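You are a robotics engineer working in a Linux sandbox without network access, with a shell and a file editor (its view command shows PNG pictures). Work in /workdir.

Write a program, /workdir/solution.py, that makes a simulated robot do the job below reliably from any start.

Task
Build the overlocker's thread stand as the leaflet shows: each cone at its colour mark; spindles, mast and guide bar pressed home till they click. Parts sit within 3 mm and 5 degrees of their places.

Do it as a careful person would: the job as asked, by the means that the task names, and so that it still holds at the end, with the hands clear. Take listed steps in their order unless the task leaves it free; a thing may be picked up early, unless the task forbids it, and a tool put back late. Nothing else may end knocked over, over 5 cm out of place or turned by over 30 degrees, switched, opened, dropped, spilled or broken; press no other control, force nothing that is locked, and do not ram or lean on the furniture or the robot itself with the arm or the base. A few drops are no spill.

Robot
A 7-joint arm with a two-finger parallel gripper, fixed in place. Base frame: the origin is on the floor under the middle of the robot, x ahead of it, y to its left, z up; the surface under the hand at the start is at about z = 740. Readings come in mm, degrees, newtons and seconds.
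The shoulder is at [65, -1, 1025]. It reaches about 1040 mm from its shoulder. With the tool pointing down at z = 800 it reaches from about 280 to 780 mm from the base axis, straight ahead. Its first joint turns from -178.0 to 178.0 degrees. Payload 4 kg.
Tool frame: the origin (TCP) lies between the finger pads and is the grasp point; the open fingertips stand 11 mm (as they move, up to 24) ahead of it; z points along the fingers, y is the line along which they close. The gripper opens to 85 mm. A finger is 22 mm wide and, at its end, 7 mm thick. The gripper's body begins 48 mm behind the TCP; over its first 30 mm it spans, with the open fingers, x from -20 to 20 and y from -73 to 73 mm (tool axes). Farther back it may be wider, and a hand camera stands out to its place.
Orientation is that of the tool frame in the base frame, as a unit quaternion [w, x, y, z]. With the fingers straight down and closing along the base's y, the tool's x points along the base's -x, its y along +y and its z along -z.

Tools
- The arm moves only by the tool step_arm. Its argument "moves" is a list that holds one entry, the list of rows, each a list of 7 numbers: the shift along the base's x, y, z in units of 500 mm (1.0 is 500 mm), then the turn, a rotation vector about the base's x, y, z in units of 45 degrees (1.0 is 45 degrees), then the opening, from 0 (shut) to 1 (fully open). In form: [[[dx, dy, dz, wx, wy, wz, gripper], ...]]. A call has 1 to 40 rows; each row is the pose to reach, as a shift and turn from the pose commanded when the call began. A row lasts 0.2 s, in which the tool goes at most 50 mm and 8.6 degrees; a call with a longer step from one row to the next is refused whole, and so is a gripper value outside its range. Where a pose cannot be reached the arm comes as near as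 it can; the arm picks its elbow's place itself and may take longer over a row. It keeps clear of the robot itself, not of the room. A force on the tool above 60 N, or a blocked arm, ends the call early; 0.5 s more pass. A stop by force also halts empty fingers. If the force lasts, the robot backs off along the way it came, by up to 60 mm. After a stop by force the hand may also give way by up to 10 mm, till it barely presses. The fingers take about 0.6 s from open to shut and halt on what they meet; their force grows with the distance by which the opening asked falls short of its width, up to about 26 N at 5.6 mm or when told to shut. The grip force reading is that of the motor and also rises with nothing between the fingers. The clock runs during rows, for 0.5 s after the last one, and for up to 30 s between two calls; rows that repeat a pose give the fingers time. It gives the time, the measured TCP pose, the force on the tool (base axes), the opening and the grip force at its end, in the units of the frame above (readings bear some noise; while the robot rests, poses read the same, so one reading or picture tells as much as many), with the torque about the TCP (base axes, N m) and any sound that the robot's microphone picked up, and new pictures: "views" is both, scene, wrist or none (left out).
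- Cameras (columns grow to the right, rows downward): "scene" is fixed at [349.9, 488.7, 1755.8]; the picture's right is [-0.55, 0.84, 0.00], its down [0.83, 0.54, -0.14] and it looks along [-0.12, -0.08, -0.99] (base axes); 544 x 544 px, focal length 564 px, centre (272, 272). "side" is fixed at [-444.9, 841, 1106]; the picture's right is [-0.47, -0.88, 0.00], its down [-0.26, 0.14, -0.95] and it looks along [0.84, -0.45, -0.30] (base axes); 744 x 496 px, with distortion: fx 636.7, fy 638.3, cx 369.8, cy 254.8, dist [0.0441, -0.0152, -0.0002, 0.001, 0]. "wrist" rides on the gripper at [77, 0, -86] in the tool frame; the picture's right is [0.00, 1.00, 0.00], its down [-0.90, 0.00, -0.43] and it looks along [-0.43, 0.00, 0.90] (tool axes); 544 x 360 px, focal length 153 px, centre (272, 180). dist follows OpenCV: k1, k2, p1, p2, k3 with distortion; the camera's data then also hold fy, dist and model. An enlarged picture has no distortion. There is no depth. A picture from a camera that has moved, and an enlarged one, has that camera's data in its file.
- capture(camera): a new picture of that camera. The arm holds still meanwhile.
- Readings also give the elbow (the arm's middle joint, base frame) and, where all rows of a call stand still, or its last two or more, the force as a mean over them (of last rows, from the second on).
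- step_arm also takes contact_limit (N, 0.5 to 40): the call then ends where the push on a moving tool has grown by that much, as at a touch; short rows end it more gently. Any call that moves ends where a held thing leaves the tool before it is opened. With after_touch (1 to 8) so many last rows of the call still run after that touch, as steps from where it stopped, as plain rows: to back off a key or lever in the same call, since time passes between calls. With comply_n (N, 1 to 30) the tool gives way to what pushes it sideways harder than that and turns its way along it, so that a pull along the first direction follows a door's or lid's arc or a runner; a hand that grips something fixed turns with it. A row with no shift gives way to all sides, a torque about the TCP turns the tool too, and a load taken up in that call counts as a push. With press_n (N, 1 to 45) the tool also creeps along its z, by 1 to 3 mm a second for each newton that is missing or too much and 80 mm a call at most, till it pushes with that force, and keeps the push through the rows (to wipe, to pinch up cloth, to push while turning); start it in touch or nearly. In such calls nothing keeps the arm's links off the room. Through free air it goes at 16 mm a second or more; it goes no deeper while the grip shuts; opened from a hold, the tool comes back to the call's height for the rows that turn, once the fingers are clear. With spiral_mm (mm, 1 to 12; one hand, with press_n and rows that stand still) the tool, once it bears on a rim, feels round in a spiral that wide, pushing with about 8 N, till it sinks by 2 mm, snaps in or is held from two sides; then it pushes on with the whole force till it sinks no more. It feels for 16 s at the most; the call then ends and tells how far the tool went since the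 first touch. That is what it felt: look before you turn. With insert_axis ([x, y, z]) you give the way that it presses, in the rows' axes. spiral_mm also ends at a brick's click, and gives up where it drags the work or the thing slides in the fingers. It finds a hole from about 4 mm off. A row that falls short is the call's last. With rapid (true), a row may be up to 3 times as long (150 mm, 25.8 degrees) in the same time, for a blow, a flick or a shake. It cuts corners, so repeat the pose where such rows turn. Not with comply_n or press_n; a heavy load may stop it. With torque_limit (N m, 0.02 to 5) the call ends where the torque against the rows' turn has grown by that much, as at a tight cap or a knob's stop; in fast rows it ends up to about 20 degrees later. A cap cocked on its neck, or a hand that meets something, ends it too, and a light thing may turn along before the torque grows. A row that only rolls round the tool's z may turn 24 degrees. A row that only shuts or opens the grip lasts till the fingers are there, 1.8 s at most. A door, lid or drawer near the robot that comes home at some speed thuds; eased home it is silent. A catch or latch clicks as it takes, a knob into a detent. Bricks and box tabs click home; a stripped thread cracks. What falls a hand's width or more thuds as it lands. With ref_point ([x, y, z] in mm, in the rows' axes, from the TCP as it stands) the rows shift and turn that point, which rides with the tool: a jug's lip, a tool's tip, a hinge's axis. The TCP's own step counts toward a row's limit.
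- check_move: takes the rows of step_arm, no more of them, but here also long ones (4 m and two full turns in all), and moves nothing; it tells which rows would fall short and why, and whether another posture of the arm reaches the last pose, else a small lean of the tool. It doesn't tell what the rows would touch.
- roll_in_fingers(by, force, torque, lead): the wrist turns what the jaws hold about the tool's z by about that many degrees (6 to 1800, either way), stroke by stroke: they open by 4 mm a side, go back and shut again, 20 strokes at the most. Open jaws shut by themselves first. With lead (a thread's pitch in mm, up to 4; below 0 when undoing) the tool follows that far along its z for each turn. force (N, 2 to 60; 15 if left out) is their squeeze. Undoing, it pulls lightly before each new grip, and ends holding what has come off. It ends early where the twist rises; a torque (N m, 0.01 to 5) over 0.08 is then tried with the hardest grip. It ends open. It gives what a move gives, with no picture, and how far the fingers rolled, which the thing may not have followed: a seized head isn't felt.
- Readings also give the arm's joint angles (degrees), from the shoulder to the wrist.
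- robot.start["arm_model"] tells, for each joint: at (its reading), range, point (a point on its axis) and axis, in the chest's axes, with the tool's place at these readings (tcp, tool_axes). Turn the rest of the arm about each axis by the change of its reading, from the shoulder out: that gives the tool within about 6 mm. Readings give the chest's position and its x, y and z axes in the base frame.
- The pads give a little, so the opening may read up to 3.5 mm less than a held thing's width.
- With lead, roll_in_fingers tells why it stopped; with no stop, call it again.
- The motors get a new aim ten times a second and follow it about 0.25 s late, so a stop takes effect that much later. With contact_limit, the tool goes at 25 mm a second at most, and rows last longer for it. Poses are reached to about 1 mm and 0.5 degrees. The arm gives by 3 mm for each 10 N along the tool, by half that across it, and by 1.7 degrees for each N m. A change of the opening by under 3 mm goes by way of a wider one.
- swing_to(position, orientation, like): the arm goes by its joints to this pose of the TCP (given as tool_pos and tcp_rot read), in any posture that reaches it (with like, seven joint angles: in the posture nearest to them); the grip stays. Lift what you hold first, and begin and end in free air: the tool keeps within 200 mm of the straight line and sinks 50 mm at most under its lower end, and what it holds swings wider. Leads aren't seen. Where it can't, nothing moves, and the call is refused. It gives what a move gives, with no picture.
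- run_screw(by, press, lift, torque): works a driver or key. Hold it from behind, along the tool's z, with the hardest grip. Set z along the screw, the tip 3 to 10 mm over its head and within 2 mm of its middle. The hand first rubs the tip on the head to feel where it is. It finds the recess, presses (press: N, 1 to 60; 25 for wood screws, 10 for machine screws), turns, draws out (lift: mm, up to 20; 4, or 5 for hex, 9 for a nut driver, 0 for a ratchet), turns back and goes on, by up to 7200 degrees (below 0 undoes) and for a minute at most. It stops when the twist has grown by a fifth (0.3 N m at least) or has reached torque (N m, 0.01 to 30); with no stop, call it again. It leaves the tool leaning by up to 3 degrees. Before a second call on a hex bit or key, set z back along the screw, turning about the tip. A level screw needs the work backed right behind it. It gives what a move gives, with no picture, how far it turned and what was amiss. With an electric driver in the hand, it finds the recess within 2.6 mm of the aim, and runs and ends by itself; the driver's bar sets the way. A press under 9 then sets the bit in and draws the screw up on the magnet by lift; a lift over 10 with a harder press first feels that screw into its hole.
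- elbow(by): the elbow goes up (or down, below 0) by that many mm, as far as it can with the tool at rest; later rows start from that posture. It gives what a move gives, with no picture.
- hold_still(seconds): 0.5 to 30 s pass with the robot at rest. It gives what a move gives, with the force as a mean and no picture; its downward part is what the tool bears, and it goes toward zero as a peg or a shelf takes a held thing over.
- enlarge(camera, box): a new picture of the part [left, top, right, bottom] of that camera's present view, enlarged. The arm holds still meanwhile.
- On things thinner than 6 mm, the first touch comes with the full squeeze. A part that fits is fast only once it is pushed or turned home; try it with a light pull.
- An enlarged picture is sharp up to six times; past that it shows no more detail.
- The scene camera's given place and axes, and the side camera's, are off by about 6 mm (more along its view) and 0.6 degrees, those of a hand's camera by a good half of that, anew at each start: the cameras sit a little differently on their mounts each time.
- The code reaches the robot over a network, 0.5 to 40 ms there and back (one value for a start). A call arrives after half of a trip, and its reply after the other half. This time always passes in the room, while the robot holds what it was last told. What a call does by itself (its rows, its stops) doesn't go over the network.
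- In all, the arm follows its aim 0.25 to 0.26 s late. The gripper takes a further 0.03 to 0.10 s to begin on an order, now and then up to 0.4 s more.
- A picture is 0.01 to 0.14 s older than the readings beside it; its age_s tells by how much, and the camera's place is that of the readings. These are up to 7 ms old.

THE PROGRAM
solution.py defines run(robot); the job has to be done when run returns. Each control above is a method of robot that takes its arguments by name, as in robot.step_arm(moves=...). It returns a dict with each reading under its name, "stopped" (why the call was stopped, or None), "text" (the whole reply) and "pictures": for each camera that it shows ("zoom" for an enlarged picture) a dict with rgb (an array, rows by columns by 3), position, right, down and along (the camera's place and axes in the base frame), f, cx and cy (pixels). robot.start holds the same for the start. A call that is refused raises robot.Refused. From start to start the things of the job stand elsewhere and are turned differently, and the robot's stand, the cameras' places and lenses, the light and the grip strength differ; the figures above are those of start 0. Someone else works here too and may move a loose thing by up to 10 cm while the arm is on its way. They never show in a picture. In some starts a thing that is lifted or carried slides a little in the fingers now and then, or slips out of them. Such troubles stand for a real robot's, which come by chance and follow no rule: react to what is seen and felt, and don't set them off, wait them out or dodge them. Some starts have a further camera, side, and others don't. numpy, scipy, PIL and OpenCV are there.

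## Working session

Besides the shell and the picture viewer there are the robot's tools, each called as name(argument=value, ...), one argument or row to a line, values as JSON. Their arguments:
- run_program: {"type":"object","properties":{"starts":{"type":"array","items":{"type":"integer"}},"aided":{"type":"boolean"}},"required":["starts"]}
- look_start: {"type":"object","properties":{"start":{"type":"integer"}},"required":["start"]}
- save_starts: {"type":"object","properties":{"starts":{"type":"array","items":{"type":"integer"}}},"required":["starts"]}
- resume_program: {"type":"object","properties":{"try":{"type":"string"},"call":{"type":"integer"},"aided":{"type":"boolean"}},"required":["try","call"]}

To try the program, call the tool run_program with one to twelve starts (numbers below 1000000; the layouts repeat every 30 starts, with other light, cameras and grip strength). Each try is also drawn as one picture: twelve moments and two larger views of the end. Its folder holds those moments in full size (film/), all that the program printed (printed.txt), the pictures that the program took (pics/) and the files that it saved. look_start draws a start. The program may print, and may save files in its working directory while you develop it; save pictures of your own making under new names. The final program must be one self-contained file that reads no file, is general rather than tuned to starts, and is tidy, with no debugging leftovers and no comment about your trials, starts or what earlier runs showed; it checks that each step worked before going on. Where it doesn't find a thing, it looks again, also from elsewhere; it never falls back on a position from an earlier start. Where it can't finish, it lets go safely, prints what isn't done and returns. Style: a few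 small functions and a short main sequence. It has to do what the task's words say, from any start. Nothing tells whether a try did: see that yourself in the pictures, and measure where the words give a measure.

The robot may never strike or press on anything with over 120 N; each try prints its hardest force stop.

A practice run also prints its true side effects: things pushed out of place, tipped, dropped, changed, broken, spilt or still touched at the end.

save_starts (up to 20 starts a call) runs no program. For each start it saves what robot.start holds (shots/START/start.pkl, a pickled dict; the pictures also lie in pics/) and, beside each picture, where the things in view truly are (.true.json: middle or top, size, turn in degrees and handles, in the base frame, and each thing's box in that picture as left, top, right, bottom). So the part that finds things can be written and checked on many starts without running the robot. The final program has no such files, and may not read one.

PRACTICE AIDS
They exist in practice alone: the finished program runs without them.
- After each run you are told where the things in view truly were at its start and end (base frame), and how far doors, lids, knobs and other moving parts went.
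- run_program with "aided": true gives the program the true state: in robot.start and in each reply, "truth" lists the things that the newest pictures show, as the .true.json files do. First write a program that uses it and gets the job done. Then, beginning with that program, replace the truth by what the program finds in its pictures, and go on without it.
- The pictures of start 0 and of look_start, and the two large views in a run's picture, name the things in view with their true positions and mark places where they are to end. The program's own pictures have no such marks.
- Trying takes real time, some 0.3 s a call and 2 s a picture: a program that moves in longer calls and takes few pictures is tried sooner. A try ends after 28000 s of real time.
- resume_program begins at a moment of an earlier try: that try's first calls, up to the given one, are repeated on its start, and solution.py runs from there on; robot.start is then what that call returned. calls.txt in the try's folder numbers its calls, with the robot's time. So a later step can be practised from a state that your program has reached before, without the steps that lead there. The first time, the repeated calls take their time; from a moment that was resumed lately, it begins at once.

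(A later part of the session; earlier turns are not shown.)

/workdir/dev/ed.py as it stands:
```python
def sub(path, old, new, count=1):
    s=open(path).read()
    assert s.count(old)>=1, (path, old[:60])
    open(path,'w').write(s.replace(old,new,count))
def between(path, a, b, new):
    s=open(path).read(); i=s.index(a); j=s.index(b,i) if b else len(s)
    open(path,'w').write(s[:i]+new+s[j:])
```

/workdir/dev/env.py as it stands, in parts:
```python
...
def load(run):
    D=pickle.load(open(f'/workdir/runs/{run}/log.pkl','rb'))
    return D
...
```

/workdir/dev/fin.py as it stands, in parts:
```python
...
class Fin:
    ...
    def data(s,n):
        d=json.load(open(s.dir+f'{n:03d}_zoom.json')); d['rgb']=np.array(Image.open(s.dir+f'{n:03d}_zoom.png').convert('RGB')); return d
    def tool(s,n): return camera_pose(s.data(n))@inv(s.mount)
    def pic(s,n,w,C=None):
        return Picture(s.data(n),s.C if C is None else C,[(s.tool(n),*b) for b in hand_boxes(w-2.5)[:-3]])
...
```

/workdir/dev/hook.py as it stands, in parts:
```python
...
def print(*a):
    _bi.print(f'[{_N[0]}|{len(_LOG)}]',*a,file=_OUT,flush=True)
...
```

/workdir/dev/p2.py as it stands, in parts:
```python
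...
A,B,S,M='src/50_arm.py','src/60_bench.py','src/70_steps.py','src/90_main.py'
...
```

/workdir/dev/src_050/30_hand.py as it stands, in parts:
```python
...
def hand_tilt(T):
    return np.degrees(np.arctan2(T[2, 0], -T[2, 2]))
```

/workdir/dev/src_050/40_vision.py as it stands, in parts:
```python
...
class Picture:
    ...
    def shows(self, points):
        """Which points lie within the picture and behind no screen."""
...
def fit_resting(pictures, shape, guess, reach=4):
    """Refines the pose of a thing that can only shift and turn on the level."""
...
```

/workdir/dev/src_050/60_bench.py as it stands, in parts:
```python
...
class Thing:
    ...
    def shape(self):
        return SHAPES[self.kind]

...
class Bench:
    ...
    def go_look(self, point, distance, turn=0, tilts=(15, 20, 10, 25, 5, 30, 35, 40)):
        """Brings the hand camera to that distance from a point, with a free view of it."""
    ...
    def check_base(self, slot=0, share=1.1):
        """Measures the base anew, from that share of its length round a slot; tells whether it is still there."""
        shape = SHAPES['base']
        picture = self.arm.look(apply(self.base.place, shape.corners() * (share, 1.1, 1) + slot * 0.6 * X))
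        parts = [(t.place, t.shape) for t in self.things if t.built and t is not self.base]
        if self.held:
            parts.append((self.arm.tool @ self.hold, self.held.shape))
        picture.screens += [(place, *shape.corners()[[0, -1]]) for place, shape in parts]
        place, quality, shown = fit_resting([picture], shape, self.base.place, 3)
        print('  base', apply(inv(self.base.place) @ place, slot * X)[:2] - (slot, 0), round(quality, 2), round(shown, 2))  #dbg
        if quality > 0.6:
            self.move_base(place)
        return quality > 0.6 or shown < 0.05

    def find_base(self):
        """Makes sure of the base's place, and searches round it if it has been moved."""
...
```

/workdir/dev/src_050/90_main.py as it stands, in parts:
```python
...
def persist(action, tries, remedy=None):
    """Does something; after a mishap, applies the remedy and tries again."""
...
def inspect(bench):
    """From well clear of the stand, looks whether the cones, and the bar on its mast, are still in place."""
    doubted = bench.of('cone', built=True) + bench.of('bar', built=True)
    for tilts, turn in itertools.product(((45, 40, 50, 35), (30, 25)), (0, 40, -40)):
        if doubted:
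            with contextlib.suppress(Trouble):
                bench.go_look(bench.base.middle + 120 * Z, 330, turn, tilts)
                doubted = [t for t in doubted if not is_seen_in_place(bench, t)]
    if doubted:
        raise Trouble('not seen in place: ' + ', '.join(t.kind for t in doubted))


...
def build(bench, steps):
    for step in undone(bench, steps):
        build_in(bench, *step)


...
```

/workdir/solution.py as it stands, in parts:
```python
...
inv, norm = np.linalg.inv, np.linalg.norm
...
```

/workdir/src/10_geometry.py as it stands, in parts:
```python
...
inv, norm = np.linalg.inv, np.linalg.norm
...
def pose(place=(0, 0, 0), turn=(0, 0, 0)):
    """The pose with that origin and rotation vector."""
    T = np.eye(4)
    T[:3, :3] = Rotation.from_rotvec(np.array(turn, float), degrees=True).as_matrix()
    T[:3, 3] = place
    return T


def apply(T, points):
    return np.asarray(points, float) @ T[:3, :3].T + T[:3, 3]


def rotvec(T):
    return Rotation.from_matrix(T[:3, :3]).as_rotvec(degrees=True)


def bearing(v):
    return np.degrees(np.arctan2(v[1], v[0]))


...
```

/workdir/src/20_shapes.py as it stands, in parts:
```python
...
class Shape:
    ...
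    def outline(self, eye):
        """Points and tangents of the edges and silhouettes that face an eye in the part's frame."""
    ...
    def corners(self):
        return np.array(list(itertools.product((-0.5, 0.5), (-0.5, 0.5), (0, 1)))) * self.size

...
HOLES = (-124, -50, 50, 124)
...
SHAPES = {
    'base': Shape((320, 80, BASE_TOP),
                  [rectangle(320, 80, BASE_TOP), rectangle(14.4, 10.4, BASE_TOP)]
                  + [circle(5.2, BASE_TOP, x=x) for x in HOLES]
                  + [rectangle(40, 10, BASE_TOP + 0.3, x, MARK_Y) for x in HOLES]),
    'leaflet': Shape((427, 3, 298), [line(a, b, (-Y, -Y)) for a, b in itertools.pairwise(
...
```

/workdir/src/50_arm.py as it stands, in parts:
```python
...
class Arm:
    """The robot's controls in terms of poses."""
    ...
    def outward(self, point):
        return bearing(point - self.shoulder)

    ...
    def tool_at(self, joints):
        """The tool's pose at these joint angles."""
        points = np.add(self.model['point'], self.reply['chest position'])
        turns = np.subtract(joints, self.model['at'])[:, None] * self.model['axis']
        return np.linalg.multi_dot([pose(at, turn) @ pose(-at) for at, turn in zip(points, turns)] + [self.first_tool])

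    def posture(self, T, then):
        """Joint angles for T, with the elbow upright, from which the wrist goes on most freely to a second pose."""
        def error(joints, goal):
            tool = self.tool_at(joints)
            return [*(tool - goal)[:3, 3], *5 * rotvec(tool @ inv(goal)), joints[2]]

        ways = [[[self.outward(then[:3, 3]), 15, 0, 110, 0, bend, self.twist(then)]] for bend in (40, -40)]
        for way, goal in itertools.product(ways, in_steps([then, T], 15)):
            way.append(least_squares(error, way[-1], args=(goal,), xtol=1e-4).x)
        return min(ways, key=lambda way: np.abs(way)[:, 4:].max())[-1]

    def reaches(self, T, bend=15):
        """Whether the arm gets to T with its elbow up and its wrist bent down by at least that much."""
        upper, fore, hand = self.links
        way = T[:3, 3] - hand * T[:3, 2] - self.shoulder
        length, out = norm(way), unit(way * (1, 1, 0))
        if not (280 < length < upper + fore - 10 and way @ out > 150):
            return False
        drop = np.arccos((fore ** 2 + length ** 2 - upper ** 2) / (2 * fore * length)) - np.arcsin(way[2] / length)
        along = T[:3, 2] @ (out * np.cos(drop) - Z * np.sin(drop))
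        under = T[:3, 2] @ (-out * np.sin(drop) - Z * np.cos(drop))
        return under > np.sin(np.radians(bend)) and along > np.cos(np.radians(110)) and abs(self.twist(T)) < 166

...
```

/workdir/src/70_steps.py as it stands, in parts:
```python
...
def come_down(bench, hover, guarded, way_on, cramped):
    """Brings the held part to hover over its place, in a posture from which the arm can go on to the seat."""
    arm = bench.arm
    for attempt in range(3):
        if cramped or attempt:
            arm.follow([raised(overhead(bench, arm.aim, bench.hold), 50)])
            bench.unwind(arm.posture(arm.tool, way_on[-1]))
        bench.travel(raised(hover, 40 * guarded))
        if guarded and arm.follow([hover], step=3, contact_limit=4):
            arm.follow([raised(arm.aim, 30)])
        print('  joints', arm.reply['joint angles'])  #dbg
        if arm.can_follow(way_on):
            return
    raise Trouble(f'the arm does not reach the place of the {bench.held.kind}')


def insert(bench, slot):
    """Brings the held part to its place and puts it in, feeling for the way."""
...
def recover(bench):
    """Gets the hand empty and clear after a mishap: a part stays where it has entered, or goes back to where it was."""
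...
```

```bash
cd /workdir/dev; cat > t65.py <<'E'
from fin import *
from multiprocessing import Pool
def one(st):
    F=Fin(f'050_start{st}',st); out=[]
    for n in F.ns[-75:]:
        T=F.tool(n); L=inv(F.B)@T; x,y,z=L[:3,3]; tilt=hand_tilt(T); d=F.data(n)
        if abs(x)>15 or abs(bearing(L[:3,1]))>4 or y<-135: continue
        mast=tilt>50
        kind=('mast' if mast else 'bar')+('-far' if y<-90 else '-near')
        if kind=='mast-near' and y<-35: continue
        if kind=='bar-near' and (d['f']<500 or z<280): continue
        if kind=='bar-far' and z<325: continue
        p=F.pic(n,14 if mast else 32)
        parts=[(F.B@pose((s,0,h)),SHAPES[k]) for s in HOLES for k,h in (('cone',32),('pad',24),('adapter',32),('spindle',12))]
        if mast: parts.append((pose(T[:3,3]+F.B[:3,:3]@(0,24,-180),rotvec(F.B)),SHAPES['mast']))
        else: parts+=[(F.B@pose(12*Z),SHAPES['mast']),(pose(T[:3,3]+F.B[:3,:3]@(0,5,-36),rotvec(F.B)),SHAPES['bar'])]
        p.screens+=[(pl,*sh.corners()[[0,-1]]) for pl,sh in parts]
        r=[]
        for dx in (-1,0,1):
            place,q,sh=fit_resting([p],SHAPES['base'],F.B@pose(dx*X),3); r.append((inv(F.B)@place)[:2,3])
        pts,tan=SHAPES['base'].outline(apply(inv(F.B),p.camera[:3,3])); seen=p.shows(apply(F.B,pts))
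        r=np.array(r); out.append(f'{st} {n} {kind:9s} x {r[:,0]} y {r[1,1]:.1f} q {q:.2f} sh {sh:.2f} across {np.sum(seen&(abs(tan[:,1])>.7))}')
    return out
with Pool(4) as P_:
    for o in P_.map(one,[83,84,85,86,87,89,90,91,95,96,100]): print('\n'.join(o))
E
python3 t65.py | sort -s -k3,3
```

```text
83 630 bar-far   x [0.05 0.05 0.06] y 0.1 q 0.96 sh 0.52 across 63
84 587 bar-far   x [0.17 0.18 0.17] y 0.0 q 0.99 sh 0.52 across 64
85 598 bar-far   x [0.1 0.1 0.1] y 0.2 q 0.92 sh 0.51 across 64
86 574 bar-far   x [-0.1  -0.09 -0.1 ] y 0.3 q 0.94 sh 0.50 across 63
87 586 bar-far   x [0.18 0.18 0.18] y -0.6 q 0.81 sh 0.52 across 64
89 642 bar-far   x [-0.01 -0.01 -0.01] y 0.2 q 0.84 sh 0.51 across 63
90 562 bar-far   x [0.08 0.08 0.08] y 0.2 q 0.93 sh 0.50 across 63
91 639 bar-far   x [0.51 0.51 0.51] y 0.3 q 0.79 sh 0.51 across 64
95 589 bar-far   x [-0.22 -0.22 -0.22] y 0.3 q 0.94 sh 0.51 across 63
96 644 bar-far   x [0.68 0.68 0.68] y 0.1 q 0.98 sh 0.53 across 62
100 624 bar-far   x [0.14 0.15 0.15] y 0.2 q 0.89 sh 0.52 across 64
83 634 bar-near  x [-2.85 -0.26  0.03] y -0.0 q 0.88 sh 0.12 across 2
84 591 bar-near  x [-1.95  0.22  0.22] y -0.1 q 0.86 sh 0.13 across 2
85 602 bar-near  x [-1.52  0.29  0.3 ] y -0.1 q 0.96 sh 0.13 across 2
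86 578 bar-near  x [-0.5 -0.5 -0.5] y 0.3 q 0.88 sh 0.12 across 3
87 590 bar-near  x [-0.78 -0.78 -0.78] y 0.3 q 0.85 sh 0.14 across 1
89 646 bar-near  x [-1.21 -0.35 -0.34] y -0.1 q 0.94 sh 0.12 across 4
90 566 bar-near  x [0.27 0.28 0.28] y -0.3 q 0.77 sh 0.12 across 2
91 643 bar-near  x [-0.52 -0.51 -0.5 ] y 0.6 q 0.77 sh 0.13 across 1
95 593 bar-near  x [-0.21 -0.21 -0.2 ] y 0.0 q 0.90 sh 0.12 across 3
96 649 bar-near  x [0.15 0.15 0.16] y -0.2 q 0.89 sh 0.11 across 3
100 628 bar-near  x [-1.32 -1.31  0.03] y 0.2 q 0.90 sh 0.13 across 1
100 645 bar-near  x [-0.62 -0.63 -0.62] y 0.3 q 0.84 sh 0.14 across 1
100 662 bar-near  x [0.18 0.17 0.18] y 0.3 q 0.89 sh 0.14 across 7
100 677 bar-near  x [0.21 0.21 0.24] y 0.1 q 0.91 sh 0.13 across 7
100 694 bar-near  x [-0.7  -0.    0.09] y -0.1 q 0.82 sh 0.12 across 7
83 591 mast-far  x [-1.  0.  1.] y 0.0 q 0.00 sh 0.00 across 0
84 549 mast-far  x [-1.  0.  1.] y 0.0 q 0.00 sh 0.01 across 3
85 568 mast-far  x [-1.  0.  1.] y -0.0 q 0.00 sh 0.00 across 0
86 540 mast-far  x [-1.  0.  1.] y 0.0 q 0.00 sh 0.01 across 0
87 553 mast-far  x [-1. -0.  1.] y 0.0 q 0.00 sh 0.01 across 0
89 609 mast-far  x [-1.  0.  1.] y 0.0 q 0.00 sh 0.01 across 0
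90 527 mast-far  x [-1.   -0.25 -0.06] y -0.3 q 1.00 sh 0.02 across 7
91 606 mast-far  x [-1.  0.  1.] y 0.0 q 0.00 sh 0.01 across 0
95 549 mast-far  x [-1. -0.  1.] y 0.0 q 0.00 sh 0.01 across 4
96 614 mast-far  x [-1.  0.  1.] y 0.0 q 0.00 sh 0.00 across 0
100 586 mast-far  x [-1. -0.  1.] y 0.0 q 0.00 sh 0.00 across 0
83 602 mast-near x [-0.25 -0.25 -0.24] y -0.1 q 0.85 sh 0.03 across 7
84 555 mast-near x [-0.49 -0.51  1.02] y -0.6 q 0.00 sh 0.02 across 3
85 574 mast-near x [-0.45 -0.09  1.  ] y -0.2 q 0.00 sh 0.01 across 3
86 546 mast-near x [-0.45 -0.5  -0.48] y -0.1 q 0.50 sh 0.08 across 14
87 559 mast-near x [-1.   -0.96 -0.87] y 0.3 q 0.00 sh 0.02 across 5
89 615 mast-near x [-0.14  0.39  0.8 ] y 0.2 q 0.83 sh 0.03 across 5
90 533 mast-near x [-1.  0.  1.] y 0.0 q 0.00 sh 0.00 across 0
91 612 mast-near x [-1.  0.  1.] y 0.0 q 0.00 sh 0.02 across 0
95 559 mast-near x [-1.12  0.41  0.39] y 0.3 q 0.67 sh 0.04 across 7
96 620 mast-near x [-1.36 -1.39  2.07] y 0.2 q 0.00 sh 0.02 across 9
100 596 mast-near x [-1. -0.  1.] y 0.0 q 0.00 sh 0.01 across 0
```

```bash
cd /workdir; cat > /tmp/p.py <<'E'
import sys; sys.path.insert(0,'/workdir/dev')
from ed import *
sub('/workdir/src/60_bench.py','''        place, quality, shown = fit_resting([picture], shape, self.base.place, 3)
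''','''        place, quality, shown = fit_resting([picture], shape, self.base.place, 3)
        points, tangents = shape.outline(apply(inv(place), picture.camera[:3, 3]))
        if np.sum(picture.shows(apply(place, points)) & (abs(tangents[:, 1]) > 0.7)) < 12:
            place = place @ pose((inv(place) @ self.base.place)[0, 3] * X)    # long edges say nothing of this shift
''')
sub('/workdir/src/90_main.py','''                bench.go_look(bench.base.middle + 120 * Z, 330, turn, tilts)
''','''                bench.go_look(bench.base.middle + 120 * Z, 330, turn, tilts)
                bench.find_base()
''')
E
python3 /tmp/p.py; cat > dev/e18.py <<'E'
LIMIT=260
def prepare(b,left):
    arm=b.arm; cf=arm.can_follow; lie=[0]
    def can_follow(w):
        ok=cf(w); print('  CAN',ok,lie)
        if lie[0]: lie[0]=0; return False
        return ok
    arm.can_follow=can_follow
    for k in (0,16,17):
        lie[0]=1
        persist(lambda:build(b,[left[k]]),4,lambda:recover(b))
    print('END',b.arm.reply['joint angles'])
    return []
E
sh mk.sh dev/e18.py
```

```text
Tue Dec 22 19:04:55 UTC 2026
```

run_program(
  starts=[88,65,100],
  aided=true,
)

```text
start 88: the program ran to its end; ended at 246 s after 168 calls; force stops 0; side effects: none; picture: runs/057_start88/film.png
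truly, at the start (base frame, mm): thread stand base middle [321.0, 470.0, 752.0], turned -39.0 degrees; felt pad middle [-53.0, 570.0, 744.0], turned -136.0 degrees; cone adapter middle [178.0, 479.0, 757.0], turned 135.0 degrees; yellow thread cone middle [479.0, 203.0, 794.0], turned 136.0 degrees; felt pad middle [22.0, 468.0, 744.0], turned 97.0 degrees; cone adapter middle [229.0, 429.0, 757.0], turned 135.0 degrees; red thread cone middle [189.0, 763.0, 794.0], turned -177.0 degrees; felt pad middle [75.0, 576.0, 744.0], turned 148.0 degrees; cone adapter middle [280.0, 378.0, 757.0], turned 135.0 degrees; black thread cone middle [161.0, 609.0, 794.0], turned -31.0 degrees; felt pad middle [97.0, 679.0, 744.0], turned 166.0 degrees; cone adapter middle [84.0, 410.0, 757.0], turned 152.0 degrees; white thread cone middle [463.0, 300.0, 794.0], turned 117.0 degrees; spindle middle [344.0, 187.0, 781.0], turned 135.0 degrees; spindle middle [378.0, 221.0, 781.0], turned 135.0 degrees; spindle middle [378.0, 153.0, 781.0], turned 135.0 degrees
truly, at the end (base frame, mm): thread stand base middle [321.0, 470.0, 752.0], turned -39.0 degrees; felt pad middle [-53.0, 570.0, 744.0], turned -136.0 degrees; cone adapter middle [178.0, 479.0, 757.0], turned 135.0 degrees; yellow thread cone middle [479.0, 203.0, 794.0], turned 136.0 degrees; felt pad middle [22.0, 468.0, 744.0], turned 97.0 degrees; cone adapter middle [229.0, 429.0, 757.0], turned 135.0 degrees; red thread cone middle [189.0, 763.0, 794.0], turned -177.0 degrees; felt pad middle [75.0, 576.0, 744.0], turned 148.0 degrees; cone adapter middle [280.0, 378.0, 757.0], turned 135.0 degrees; black thread cone middle [161.0, 609.0, 794.0], turned -31.0 degrees; felt pad middle [97.0, 679.0, 744.0], turned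 166.0 degrees; cone adapter middle [84.0, 410.0, 757.0], turned 152.0 degrees; white thread cone middle [463.0, 300.0, 794.0], turned 117.0 degrees; spindle middle [344.0, 187.0, 781.0], turned 135.0 degrees; spindle middle [225.0, 548.0, 789.0], turned 151.0 degrees; spindle middle [378.0, 153.0, 781.0], turned 135.0 degrees

start 65: the program ran to its end; ended at 359 s after 222 calls; force stops 3, the hardest at 77 N; side effects: none; picture: runs/057_start65/film.png
truly, at the start (base frame, mm): thread stand base middle [340.0, 473.0, 752.0], turned -44.0 degrees; felt pad middle [162.0, 502.0, 744.0], turned 72.0 degrees; cone adapter middle [77.0, 546.0, 757.0], turned -43.0 degrees; yellow thread cone middle [476.0, 224.0, 794.0], turned 31.0 degrees; felt pad middle [32.0, 477.0, 744.0], turned 163.0 degrees; cone adapter middle [370.0, 320.0, 757.0], turned -36.0 degrees; red thread cone middle [45.0, 617.0, 794.0], turned 161.0 degrees; felt pad middle [-47.0, 541.0, 744.0], turned 23.0 degrees; cone adapter middle [593.0, 357.0, 757.0], turned -176.0 degrees; black thread cone middle [176.0, 626.0, 794.0], turned 131.0 degrees; felt pad middle [199.0, 736.0, 744.0], turned -136.0 degrees; cone adapter middle [370.0, 90.0, 757.0], turned -174.0 degrees; white thread cone middle [502.0, 321.0, 794.0], turned -106.0 degrees; spindle middle [344.0, 187.0, 781.0], turned 135.0 degrees; spindle middle [378.0, 221.0, 781.0], turned 135.0 degrees; spindle middle [378.0, 153.0, 781.0], turned 135.0 degrees
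truly, at the end (base frame, mm): thread stand base middle [340.0, 473.0, 752.0], turned -44.0 degrees; felt pad middle [162.0, 502.0, 744.0], turned 72.0 degrees; cone adapter middle [77.0, 546.0, 757.0], turned -43.0 degrees; yellow thread cone middle [476.0, 224.0, 794.0], turned 31.0 degrees; felt pad middle [32.0, 477.0, 744.0], turned 163.0 degrees; cone adapter middle [370.0, 320.0, 757.0], turned -36.0 degrees; red thread cone middle [45.0, 617.0, 794.0], turned 161.0 degrees; felt pad middle [-47.0, 541.0, 744.0], turned 23.0 degrees; cone adapter middle [593.0, 357.0, 757.0], turned -176.0 degrees; black thread cone middle [176.0, 626.0, 794.0], turned 131.0 degrees; felt pad middle [199.0, 736.0, 744.0], turned -136.0 degrees; cone adapter middle [370.0, 90.0, 757.0], turned -174.0 degrees; white thread cone middle [502.0, 321.0, 794.0], turned -106.0 degrees; spindle middle [344.0, 187.0, 781.0], turned 135.0 degrees; spindle middle [250.0, 559.0, 789.0], turned 146.0 degrees; spindle middle [378.0, 153.0, 781.0], turned 135.0 degrees

start 100: the program ran to its end; ended at 246 s after 170 calls; force stops 0; side effects: none; picture: runs/057_start100/film.png
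truly, at the start (base frame, mm): thread stand base middle [430.0, 575.0, 752.0], turned -47.0 degrees; felt pad middle [78.0, 655.0, 744.0], turned -53.0 degrees; cone adapter middle [230.0, 634.0, 757.0], turned -87.0 degrees; yellow thread cone middle [628.0, 356.0, 794.0], turned -114.0 degrees; felt pad middle [165.0, 577.0, 744.0], turned -36.0 degrees; cone adapter middle [372.0, 503.0, 757.0], turned 144.0 degrees; red thread cone middle [193.0, 790.0, 794.0], turned 134.0 degrees; felt pad middle [135.0, 735.0, 744.0], turned 106.0 degrees; cone adapter middle [508.0, 374.0, 757.0], turned -120.0 degrees; black thread cone middle [270.0, 741.0, 794.0], turned -140.0 degrees; felt pad middle [272.0, 859.0, 744.0], turned 114.0 degrees; cone adapter middle [299.0, 588.0, 757.0], turned 31.0 degrees; white thread cone middle [592.0, 442.0, 794.0], turned 138.0 degrees; spindle middle [450.0, 293.0, 781.0], turned 135.0 degrees; spindle middle [484.0, 327.0, 781.0], turned 135.0 degrees; spindle middle [484.0, 260.0, 781.0], turned 135.0 degrees
truly, at the end (base frame, mm): thread stand base middle [430.0, 575.0, 752.0], turned -47.0 degrees; felt pad middle [78.0, 655.0, 744.0], turned -53.0 degrees; cone adapter middle [230.0, 634.0, 757.0], turned -87.0 degrees; yellow thread cone middle [628.0, 356.0, 794.0], turned -114.0 degrees; felt pad middle [165.0, 577.0, 744.0], turned -36.0 degrees; cone adapter middle [372.0, 503.0, 757.0], turned 144.0 degrees; red thread cone middle [193.0, 790.0, 794.0], turned 134.0 degrees; felt pad middle [135.0, 735.0, 744.0], turned 106.0 degrees; cone adapter middle [508.0, 374.0, 757.0], turned -120.0 degrees; black thread cone middle [270.0, 741.0, 794.0], turned -140.0 degrees; felt pad middle [272.0, 859.0, 744.0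], turned 114.0 degrees; cone adapter middle [299.0, 588.0, 757.0], turned 31.0 degrees; white thread cone middle [592.0, 442.0, 794.0], turned 138.0 degrees; spindle middle [450.0, 293.0, 781.0], turned 135.0 degrees; spindle middle [345.0, 665.0, 789.0], turned 141.0 degrees; spindle middle [484.0, 260.0, 781.0], turned 135.0 degrees
```

```bash
cd /workdir; for s in 88 65 100; do echo == $s; cut -c1-170 $(ls -d runs/*_start$s | tail -1)/out.txt | grep -v '^\[[0-9|]*\]     \[' | grep -v -E "aim|gripped|leaflet" | head -60; done
```

```text
== 88
[3|0]   STRAIGHTEN [42.5, -5.5, -30.4, 119.6, 6.9, 46.7, -26.2]
[27|11] STEP ('spindle', -124, None) ad ad ad ad ba bl co2 co3 co1 co0 ma pa pa pa pa sp sp sp sp
[27|11]   pick spindle [ 202.4  -154.51   41.  ] tilt 10 twist 0 w 10 14 room 10
[42|14]   base [ 0.52 -0.79] 0.95 1.0
[44|14]   joints [81.2, 38.2, 15.3, 90.9, -9.2, 42.5, -13.0]
[45|14]   CAN True [1]
[46|14]   UNWIND [82.6, 29.4, 18.1, 79.2, -6.7, 62.8, -14.3] [60, 60, 60, 60, 60, 60, 60]
[60|14]   joints [71.9, 38.0, 0.5, 90.0, 4.8, 42.8, -24.1]
[61|14]   CAN True [0]
[62|15]   hold [-0.29 -0.92  0.69] [-0.3   0.27 -0.05] 0.95 0.95 9.6 
[64|16]   base [-0.85  0.04] 0.96 0.4
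[68|16]      !! step_arm heard: snap
[68|16]   down [-124.16   -0.44   11.38] [-0.3  0.2 -1. ]
[71|16] STEP ('mast', 0, None) ad ad ad ad ba bl co2 co3 co1 co0 ma pa pa pa pa sp sp sp
[71|16]   pick mast [  32.15 -205.78    5.  ] tilt -30 twist 53 w 14.0 14 room 6
[85|19]   base [-0.    1.19] 0.97 0.08
[87|19]   joints [-106.3, -8.1, -174.4, 137.3, -31.8, -28.1, 18.6]
[88|19]   CAN False [1]
[89|19]   UNWIND [-78.3, 7.1, -151.3, 120.0, -106.8, -21.9, 98.9] [60, 60, 60, 60, 60, 60, 60]
[103|19]   joints [63.3, 8.6, -12.5, 136.8, -46.4, -32.1, 29.4]
[104|19]   CAN True [0]
[106|21]   hold [-0.74 -1.39  1.33] [0.15 0.13 0.16] 0.83 0.83 13.9 
[108|22]   base [-0.   -0.19] 1.0 0.04
[112|22]   down [-0.93  0.5  12.  ] [ 0.1 -0.1  0.2]
[114|22]      !! step_arm heard: snap
[114|22]   press 2 [-1.14  0.84 11.18] [0.9 0.8 4. ]
[117|22] STEP ('bar', 0, None) ad ad ad ad ba bl co2 co3 co1 co0 pa pa pa pa sp sp sp
[117|22]   STRAIGHTEN [62.5, 7.5, -10.5, 132.3, -48.6, -26.3, 34.5]
[119|22]   pick bar [  25.6  -148.35   10.  ] tilt 5 twist -20 w 32 14 room 24
[134|25]   base [ 0.7  -0.51] 0.95 0.9
[135|25]   joints [64.4, 27.6, 5.7, 66.3, -2.2, 81.3, -9.0]
[136|25]   CAN True [1]
[137|25]   UNWIND [63.5, 28.6, 5.4, 48.2, -2.2, 98.3, -9.0] [60, 60, 60, 60, 60, 60, 60]
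[150|25]   joints [60.7, 27.8, -0.8, 66.0, 1.0, 81.5, -11.2]
[151|25]   CAN True [0]
[152|26]   hold [-0.27 -0.67  0.08] [0.05 0.41 0.06] 0.88 0.88 32.1 
[154|27]   base [-0.24  0.46] 0.92 0.54
[158|27]   down [  0.17   0.82 259.4 ] [ 0.1 -2.  -0.3]
[161|27]   press 3 [  0.22  -0.09 254.7 ] [-1.1  0.6 -0.6]
[162|27]      !! step_arm heard: snap
[162|27]   down [ -0.39  -0.12 251.81] [-1.4 -1.2 -0.3]
[165|27] END [60.6, 28.5, -1.2, 66.2, 1.6, 81.2, -11.1]
[167|28]   base [-0.16  0.42] 1.0 0.87
[168|29]   seat [ 0.18 -0.37  0.34] 0.5 0.88
[168|29] The thread stand is built.
== 65
[9|3]   STRAIGHTEN [1.0, 45.4, -56.0, 101.2, 20.7, 40.1, 52.4]
[27|11] STEP ('spindle', -124, None) ad ad ad ad ba bl co0 co3 co1 co2 ma pa pa pa pa sp sp sp sp
[27|11]   pick spindle [ 201.74 -154.74   41.  ] tilt 10 twist 0 w 10 14 room 10
[42|14]   base [ 0.08 -0.02] 0.95 1.0
[44|14]   joints [80.0, 40.1, 16.9, 87.7, -10.2, 43.9, -15.2]
[45|14]   CAN True [1]
[46|14]   UNWIND [81.1, 31.9, 19.7, 75.5, -7.7, 64.2, -16.5] [55, 55, 55, 55, 55, 55, 55]
[60|14]   joints [70.3, 39.5, 0.7, 87.0, 4.9, 43.9, -27.1]
[61|14]   CAN True [0]
[62|15]   hold [-0.23  0.98 -0.03] [0.29 0.27 0.05] 0.87 0.87 9.6 
[64|16]   base [-0.1  -0.43] 0.98 0.41
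[68|16]   down [-124.43   -0.22   20.7 ] [ 0.6 -0.8 -0.6]
[72|16]   press 4 [-123.63    0.16   16.3 ] [0.5 0.7 0.4]
[73|16]      !! step_arm heard: snap
[73|16]   down [-123.92   -0.21   11.9 ] [ 0.7 -0.6 -1. ]
[76|16] STEP ('mast', 0, None) ad ad ad ad ba bl co3 co0 co1 co2 ma pa pa pa pa sp sp sp
[76|16]   pick mast [   2.35 -219.4     5.  ] tilt -30 twist 63 w 14.0 14 room 6
[91|19]   base [0.14 0.58] 0.99 0.59
[93|19]   joints [75.9, 19.0, 0.8, 138.4, 140.1, 40.7, -163.5]
[94|19]   CAN True [1]
[95|19]   UNWIND [84.9, -0.5, 9.8, 124.7, 91.2, 24.9, -106.9] [60, 60, 60, 60, 60, 60, 60]
[102|19] TROUBLE the arm was stopped in its swing
[102|19] Trying again: the arm was stopped in its swing.
[102|19]   recover 13.5 [-123.75 -101.36  335.55] the force on the tool passed its limit at 72 N (the readings are from after the stop); the commanded pose is now the mea
[105|19]    truth after mast []
[105|19] TROUBLE the arm was stopped on its way
[105|19] Trying again: the arm was stopped on its way.
[105|19]   recover 13.9 [-245.35 -201.54  328.95] None
[113|23]   hold [-2.42 -0.46  2.21] [0.19 2.45 0.27] 0.58 0.74 13.9 SLID
[117|23]   set down mast 0.11794179981518482
[122|23]    truth after mast []
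[122|23] STEP ('mast', 0, None) ad ad ad ad ba bl co3 co0 co1 co2 ma pa pa pa pa sp sp sp
[122|23]   STRAIGHTEN [74.6, 37.6, -31.6, 98.1, 36.4, 82.2, 17.1]
[124|23]   pick mast [   2.2  -219.93    5.  ] tilt -30 twist 56 w 14.0 14 room 6
[139|26]   base [ 0.   -0.38] 0.97 0.08
[141|26]   joints [31.4, 16.7, -52.2, 133.1, 119.3, 44.4, -134.1]
[142|26]   CAN True [0]
[144|28]   hold [-0.65  0.25 -0.05] [-0.13  0.1  -0.22] 0.92 0.92 14.0 
[146|29]   base [-0.    0.09] 1.0 0.04
[150|29]   down [ 0.42 -0.36 11.45] [-0.4 -0.3  0.4]
[152|29]      !! step_arm heard: snap
[152|29]   press 2 [-0.08  1.23 10.37] [1.1 0.9 3.8]
[155|29] STEP ('bar', 0, None) ad ad ad ad ba bl co3 co0 co1 co2 pa pa pa pa sp sp sp
[155|29]   STRAIGHTEN [28.6, 15.9, -52.7, 128.8, 116.8, 40.1, -129.2]
[157|29]   pick bar [ -16.   -174.12   10.  ] tilt 5 twist -23 w 32 14 room 39
[161|31] TROUBLE the bar is no longer where it was
[161|31] Trying again: the bar is no longer where it was.
[161|31]   recover 45.9 [ -16.6  -174.13   78.65] None
[164|31] STEP ('bar', 0, None) ad ad ad ad ba? bl co3 co0 co1 co2 pa pa pa pa sp sp sp
[166|32]   suspects [(array([ -50., -231.,   10.]), 1, 0.92), (array([  22., -230.,   15.]), 6, 0.53), (array([-16., -46.,  32.]), 88, 0.47)]
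[167|32]      !! step_arm out of reach, approached as far as the arm can: row 8 (row 8: the arm would meet the robot's body; short by 12.0 mm and 4.0 degrees)
[168|32]   STRAIGHTEN [82.7, -4.3, -19.8, 112.2, 20.4, 67.7, -82.8]
[174|34]   examine [ -49.2  -231.45   10.  ] 1.4 -88 0.8 True
[174|34]    resting 0.76 1.0 [ -49.23 -231.4    10.  ] 0.3
[174|34]   examine [ -72.17 -232.19    9.74] 3.4 -96 0.44 False
[174|34]    resting 0.38 0.99 [ -72.14 -231.77   10.  ] 1.8
[174|34]   STRAIGHTEN [143.7, -26.5, 107.8, 139.6, -10.2, 30.1, 95.1]
[175|34]      !! step_arm out of reach, approached as far as the arm can: row 14 (row 14: the arm would meet the robot's body; short by 8.0 mm and 2.0 degrees)
[177|34]   pick bar [ -49.23 -231.4    10.  ] tilt 0 twist -29 w 32 14 room 39
[192|37]   base [-0.51 -0.23] 0.95 0.87
== 100
[11|4]   STRAIGHTEN [92.1, 67.1, 56.9, 41.7, -25.4, 83.5, -82.1]
[27|11] STEP ('spindle', -124, None) ad ad ad ad ba bl co2 co1 co0 co3 ma pa pa pa pa sp sp sp sp
[27|11]   pick spindle [ 217.98 -129.61   41.  ] tilt 15 twist 0 w 10 14 room 12
[42|14]   base [ 0.21 -0.03] 0.94 1.0
[44|14]   joints [77.3, 55.0, 26.0, 58.6, -19.6, 56.3, -11.9]
[45|14]   CAN True [1]
[46|14]   UNWIND [75.8, 50.2, 28.4, 42.7, -18.3, 76.4, -14.1] [60, 60, 60, 60, 60, 60, 60]
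[60|14]   joints [66.9, 53.8, 0.8, 57.9, 6.1, 54.8, -26.2]
[61|14]   CAN True [0]
[62|15]   hold [-0.13  0.12 -0.59] [0.2  0.09 0.05] 0.77 0.77 9.7 
[64|16]   base [0.09 0.13] 0.98 0.35
[67|16]      !! step_arm heard: snap
[67|16]   down [-124.4    -0.5    11.76] [ 1.2  1.6 -0.7]
[70|16] STEP ('mast', 0, None) ad ad ad ad ba bl co2 co1 co0 co3 ma pa pa pa pa sp sp sp
[70|16]   pick mast [  66.81 -205.75    5.  ] tilt -30 twist 67 w 14.0 14 room 6
[85|19]   base [ 0.06 -0.23] 1.0 0.11
[87|19]   joints [71.0, 29.8, 4.2, 115.3, -43.3, -28.8, 25.2]
[88|19]   CAN True [1]
[89|19]   UNWIND [86.3, 17.3, 23.5, 105.0, -100.7, -13.9, 84.6] [60, 60, 60, 60, 60, 60, 60]
[103|19]   joints [58.3, 31.2, -13.5, 115.4, -48.4, -36.3, 34.8]
[104|19]   CAN True [0]
[106|21]   hold [ 0.31 -0.09  0.5 ] [-0.13 -0.27 -0.3 ] 0.92 0.92 14.1 
[108|22]   base [-0.    0.19] 1.0 0.02
[112|22]   down [-0.05 -1.09 12.38] [-0.3  0.6  0.8]
[115|22]      !! step_arm heard: snap
[115|22]   press 3 [-0.98  2.39 11.2 ] [-0.5  1.1  4.1]
[118|22] STEP ('bar', 0, None) ad ad ad ad ba bl co2 co1 co0 co3 pa pa pa pa sp sp sp
[118|22]   STRAIGHTEN [62.7, 24.2, -5.5, 107.7, -64.9, -24.4, 52.1]
[120|22]   pick bar [  19.85 -146.42   10.  ] tilt 15 twist -18 w 32 14 room 27
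[135|25]   base [-0.19 -0.44] 0.92 0.89
[136|25]   joints [67.8, 43.6, 24.2, 40.9, -13.6, 83.2, -9.0]
[137|25]   CAN True [1]
[138|25]      !! step_arm out of reach, approached as far as the arm can: row 3 (row 3: joint 4 at its end (1 is at the shoulder); short by 9.0 mm and 0.0 degrees)
[138|25]   UNWIND [60.1, 53.6, 23.9, 2.3, -18.2, 110.0, -13.6] [60, 60, 60, 60, 60, 60, 60]
[151|25]   joints [67.9, 43.9, 24.9, 40.5, -14.1, 83.4, -8.8]
[152|25]   CAN True [0]
[153|26]   hold [ 0.04  0.08 -0.46] [-0.24  0.21  0.06] 0.89 0.89 32.1 
[155|27]   base [0.04 0.28] 0.93 0.55
[159|27]   down [  0.27   0.43 258.96] [-0.4  0.   0.2]
[163|27]   press 4 [  0.42   0.15 253.56] [-0.5  1.   0.4]
[164|27]      !! step_arm heard: snap
[164|27]   down [ -0.18   0.05 252.58] [0.  0.4 0.1]
[167|27] END [67.8, 43.4, 23.8, 43.2, -13.6, 81.0, -8.6]
[169|28]   base [ 0.03 -0.04] 0.99 0.91
[170|29]   seat [-0.44  0.56  0.59] 0.1 0.89
[170|29] The thread stand is built.
```

```bash
cd /workdir; grep -A14 '^\[95|19\]   UNWIND' runs/057_start65/out.txt | cut -c1-220; sed -n 96,125p runs/057_start65/calls.txt | tr '\n' ';'; tail -12 runs/057_start65/out.txt | cut -c1-150; ls runs/057_start65/film
```

```text
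[95|19]   UNWIND [84.9, -0.5, 9.8, 124.7, 91.2, 24.9, -106.9] [60, 60, 60, 60, 60, 60, 60]
[96|19]     [84.6, -0.5, 9.5, 124.6, 75.7, 20.6, -91.5] [ 285.2  439.8 1083.6] [ 0.   1.  -1.7]
[97|19]     [84.4, -0.6, 9.4, 124.7, 59.9, 16.5, -75.3] [ 256.4  443.3 1066.4] [ 0.2  0.  -1. ]
[98|19]     [84.5, -0.5, 9.3, 124.7, 46.0, 12.6, -61.7] [ 228.7  453.6 1060.1] [ 0.  -0.2 -1. ]
[99|19]     [85.0, -0.6, 10.1, 125.0, 31.8, 7.8, -47.3] [ 207.1  466.9 1064.6] [ 0.1  0.1 -0.8]
[100|19]     [86.6, -0.5, 11.6, 124.7, 17.3, 4.3, -32.9] [ 195.1  482.9 1077.2] [1.  0.4 0.4]
[101|19]     [85.7, -0.5, 11.1, 124.3, 17.2, 0.5, -32.5] [ 196.8  496.8 1095.5] [4.6 1.1 1.2]
[102|19] TROUBLE the arm was stopped in its swing
[102|19] Trying again: the arm was stopped in its swing.
[102|19]   recover 13.5 [-123.75 -101.36  335.55] the force on the tool passed its limit at 72 N (the readings are from after the stop); the commanded pose is now the measured one
[105|19]    truth after mast []
[105|19] TROUBLE the arm was stopped on its way
[105|19] Trying again: the arm was stopped on its way.
[105|19]   recover 13.9 [-245.35 -201.54  328.95] None
[113|23]   hold [-2.42 -0.46  2.21] [0.19 2.45 0.27] 0.58 0.74 13.9 SLID
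96 149.8 s swing_to;97 151.2 s swing_to;98 152.7 s swing_to;99 154.2 s swing_to;100 155.7 s swing_to;101 157.3 s swing_to;102 158.4 s swing_to;103 160.4 s hold_still;104 161.6 s step_arm;105 162.6 s hold_still;106 163.6 s hold_still;107 171.1 s step_arm;108 172.2 s hold_still;109 173.1 s step_arm;110 173.1 s enlarge;111 173.2 s enlarge;112 173.2 s enlarge;113 173.2 s enlarge;114 178.2 s step_arm;115 179.1 s step_arm;116 180.0 s step_arm;117 183.3 s step_arm;118 184.3 s step_arm;119 185.4 s step_arm;120 186.7 s step_arm;121 189.1 s step_arm;122 190.4 s step_arm;123 193.8 s step_arm;124 195.7 s swing_to;125 199.0 s step_arm;[206|37]     [59.5, 35.8, 0.5, 35.5, -0.3, 108.1, -13.1] [ 338.1  470.8 1157.6] [-0.8  0.2 -0.8]
[207|37]     [59.5, 35.8, 0.5, 35.5, -0.3, 108.1, -13.1] [ 338.1  470.8 1157.6] [ 0.  -0.3 -1.4]
[208|37]   joints [59.2, 33.5, -0.2, 56.5, 0.2, 89.8, -13.3]
[209|37]   CAN True [0]
[210|38]   hold [ 0.25  0.65 -0.34] [-0.14  0.59 -0.  ] 0.88 0.88 32.2 
[212|39]   base [0.07 0.05] 0.96 0.53
[216|39]      !! step_arm heard: snap
[216|39]   down [ -0.26   0.15 252.24] [ 0.7  0.4 -2.3]
[219|39] END [58.9, 33.7, -0.7, 57.7, 0.3, 88.9, -12.9]
[221|40]   base [0.38 0.22] 0.99 0.89
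[222|41]   seat [0.06 0.05 0.16] 0.3 0.79
[222|41] The thread stand is built.
00_0s.png
01_19s.png
02_44s.png
03_73s.png
04_91s.png
05_110s.png
06_130s.png
07_156s.png
08_194s.png
09_245s.png
10_308s.png
11_359s.png
```

View /workdir/runs/057_start65/film.png

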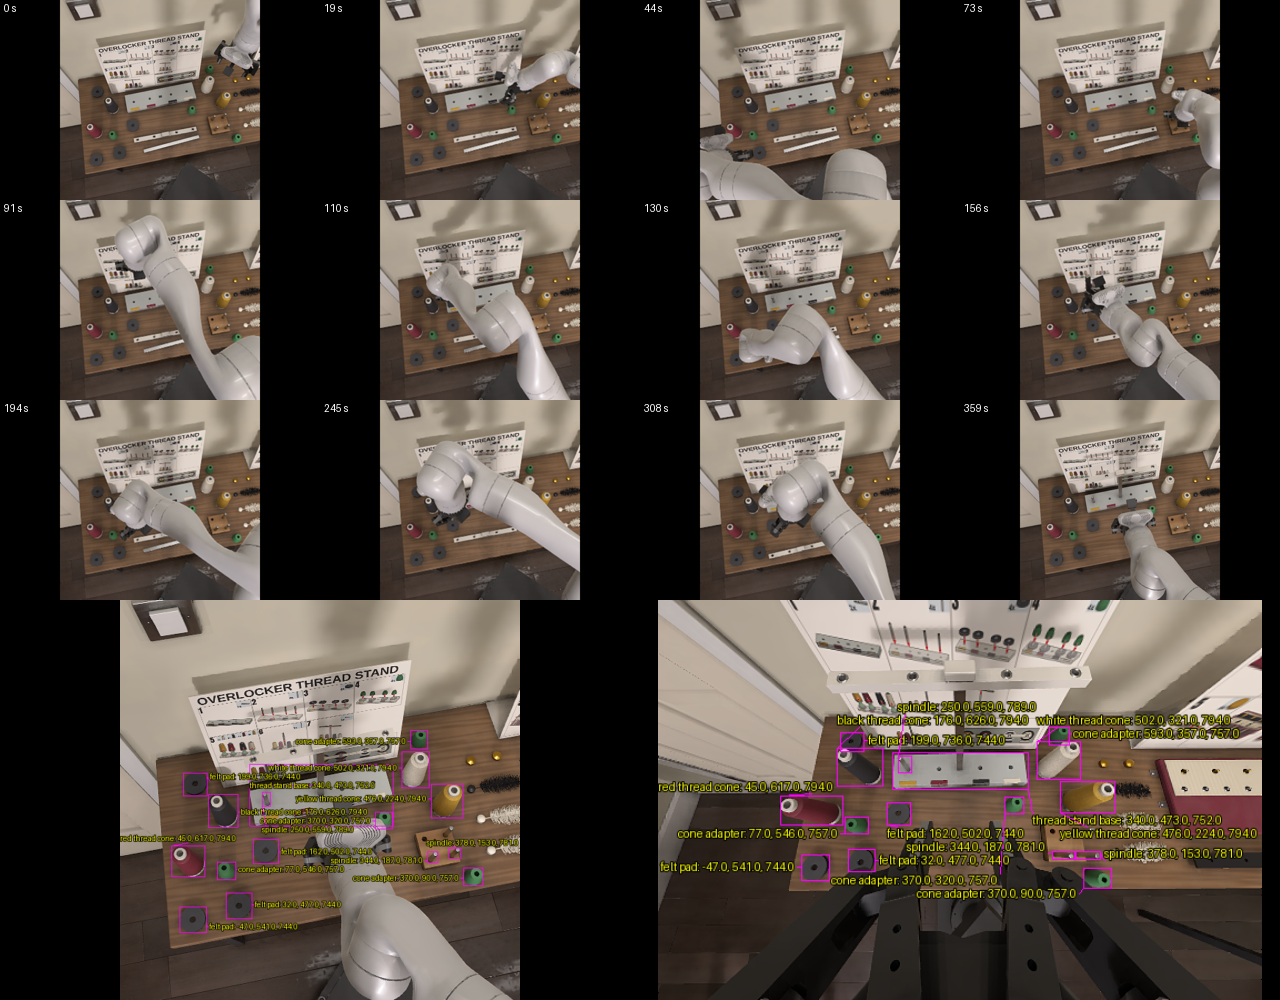

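```bash
cd /workdir; cat > /tmp/p.py <<'E'
import sys; sys.path.insert(0,'/workdir/dev')
from ed import *
between('/workdir/src/50_arm.py','    def posture(self','    def reaches(self','''    def upright_posture(self):
        """Joint angles for the tool's present pose, with the shoulder untwisted and the wrist much as it is."""
        def error(joints):
            tool = self.tool_at(joints)
            return [*(tool - self.tool)[:3, 3], *5 * rotvec(tool @ inv(self.tool)), joints[2]]

        return least_squares(error, [self.outward(self.tool[:3, 3]), 0, 0, *self.reply['joint angles'][3:]]).x

''')
sub('/workdir/src/70_steps.py','arm.posture(arm.tool, way_on[-1])','arm.upright_posture()')
E
python3 /tmp/p.py; cd dev; cat > t66.py <<'E'
from fin import *
st=pickle.load(open('/workdir/shots/88/start.pkl','rb'))
class R: start=st
arm=Arm(R)
for j in ([-78.3,7.1,-151.3,120,-106.8,-21.9,98.9],[84.9,-.5,9.8,124.7,91.2,24.9,-106.9],[86.3,17.3,23.5,105,-100.7,-13.9,84.6],[28.6,15.9,-52.7,128.8,116.8,40.1,-129.2],[82.6,29.4,18.1,79.2,-6.7,62.8,-14.3],[143.7,-26.5,107.8,139.6,-10.2,30.1,95.1],[117.4,53.3,88.4,114.6,-116.5,36.6,74.7],[-36.8,-13.2,-96.1,131.8,-4.7,-12.7,-11.1],[60.1,53.6,23.9,2.3,-18.2,110,-13.6]):
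    arm.reply=dict(st,**{'joint angles':j}); arm.tool=arm.tool_at(j); q=arm.upright_posture(); print(j,q.round(),norm((arm.tool_at(q)-arm.tool)[:3,3]).round(1))
E
python3 t66.py; cd ..; sh final.sh; rm -rf dev/src_058; cp -r src dev/src_058; python3 -m pyflakes solution.py
```

```text
[-78.3, 7.1, -151.3, 120, -106.8, -21.9, 98.9] [  74.   -7.   -0.  121. -111.  -22.  100.] 0.0
[84.9, -0.5, 9.8, 124.7, 91.2, 24.9, -106.9] [  75.   -0.   -0.  124.   91.   25. -107.] 0.0
[86.3, 17.3, 23.5, 105, -100.7, -13.9, 84.6] [ 68.  17.   0. 104. -94. -21.  81.] 0.0
[28.6, 15.9, -52.7, 128.8, 116.8, 40.1, -129.2] [  73.    9.   -0.  130.  125.   28. -142.] 0.0
[82.6, 29.4, 18.1, 79.2, -6.7, 62.8, -14.3] [ 72.  29.   0.  79.   4.  63. -22.] 0.0
[143.7, -26.5, 107.8, 139.6, -10.2, 30.1, 95.1] [ 23.  12.  -0. 138. -46.  44. 135.] 0.0
[117.4, 53.3, 88.4, 114.6, -116.5, 36.6, 74.7] [ 67.  24.  -0. 113. -53. -24.  39.] 0.0
[-36.8, -13.2, -96.1, 131.8, -4.7, -12.7, -11.1] [ 74.   2.   0. 133. -57. -24.  43.] 0.0
[60.1, 53.6, 23.9, 2.3, -18.2, 110, -13.6] [ 60.  54.  -0.   1.   5. 110. -14.] 0.0
1873 solution.py
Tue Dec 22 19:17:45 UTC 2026
python3.13: No module named pyflakes
```

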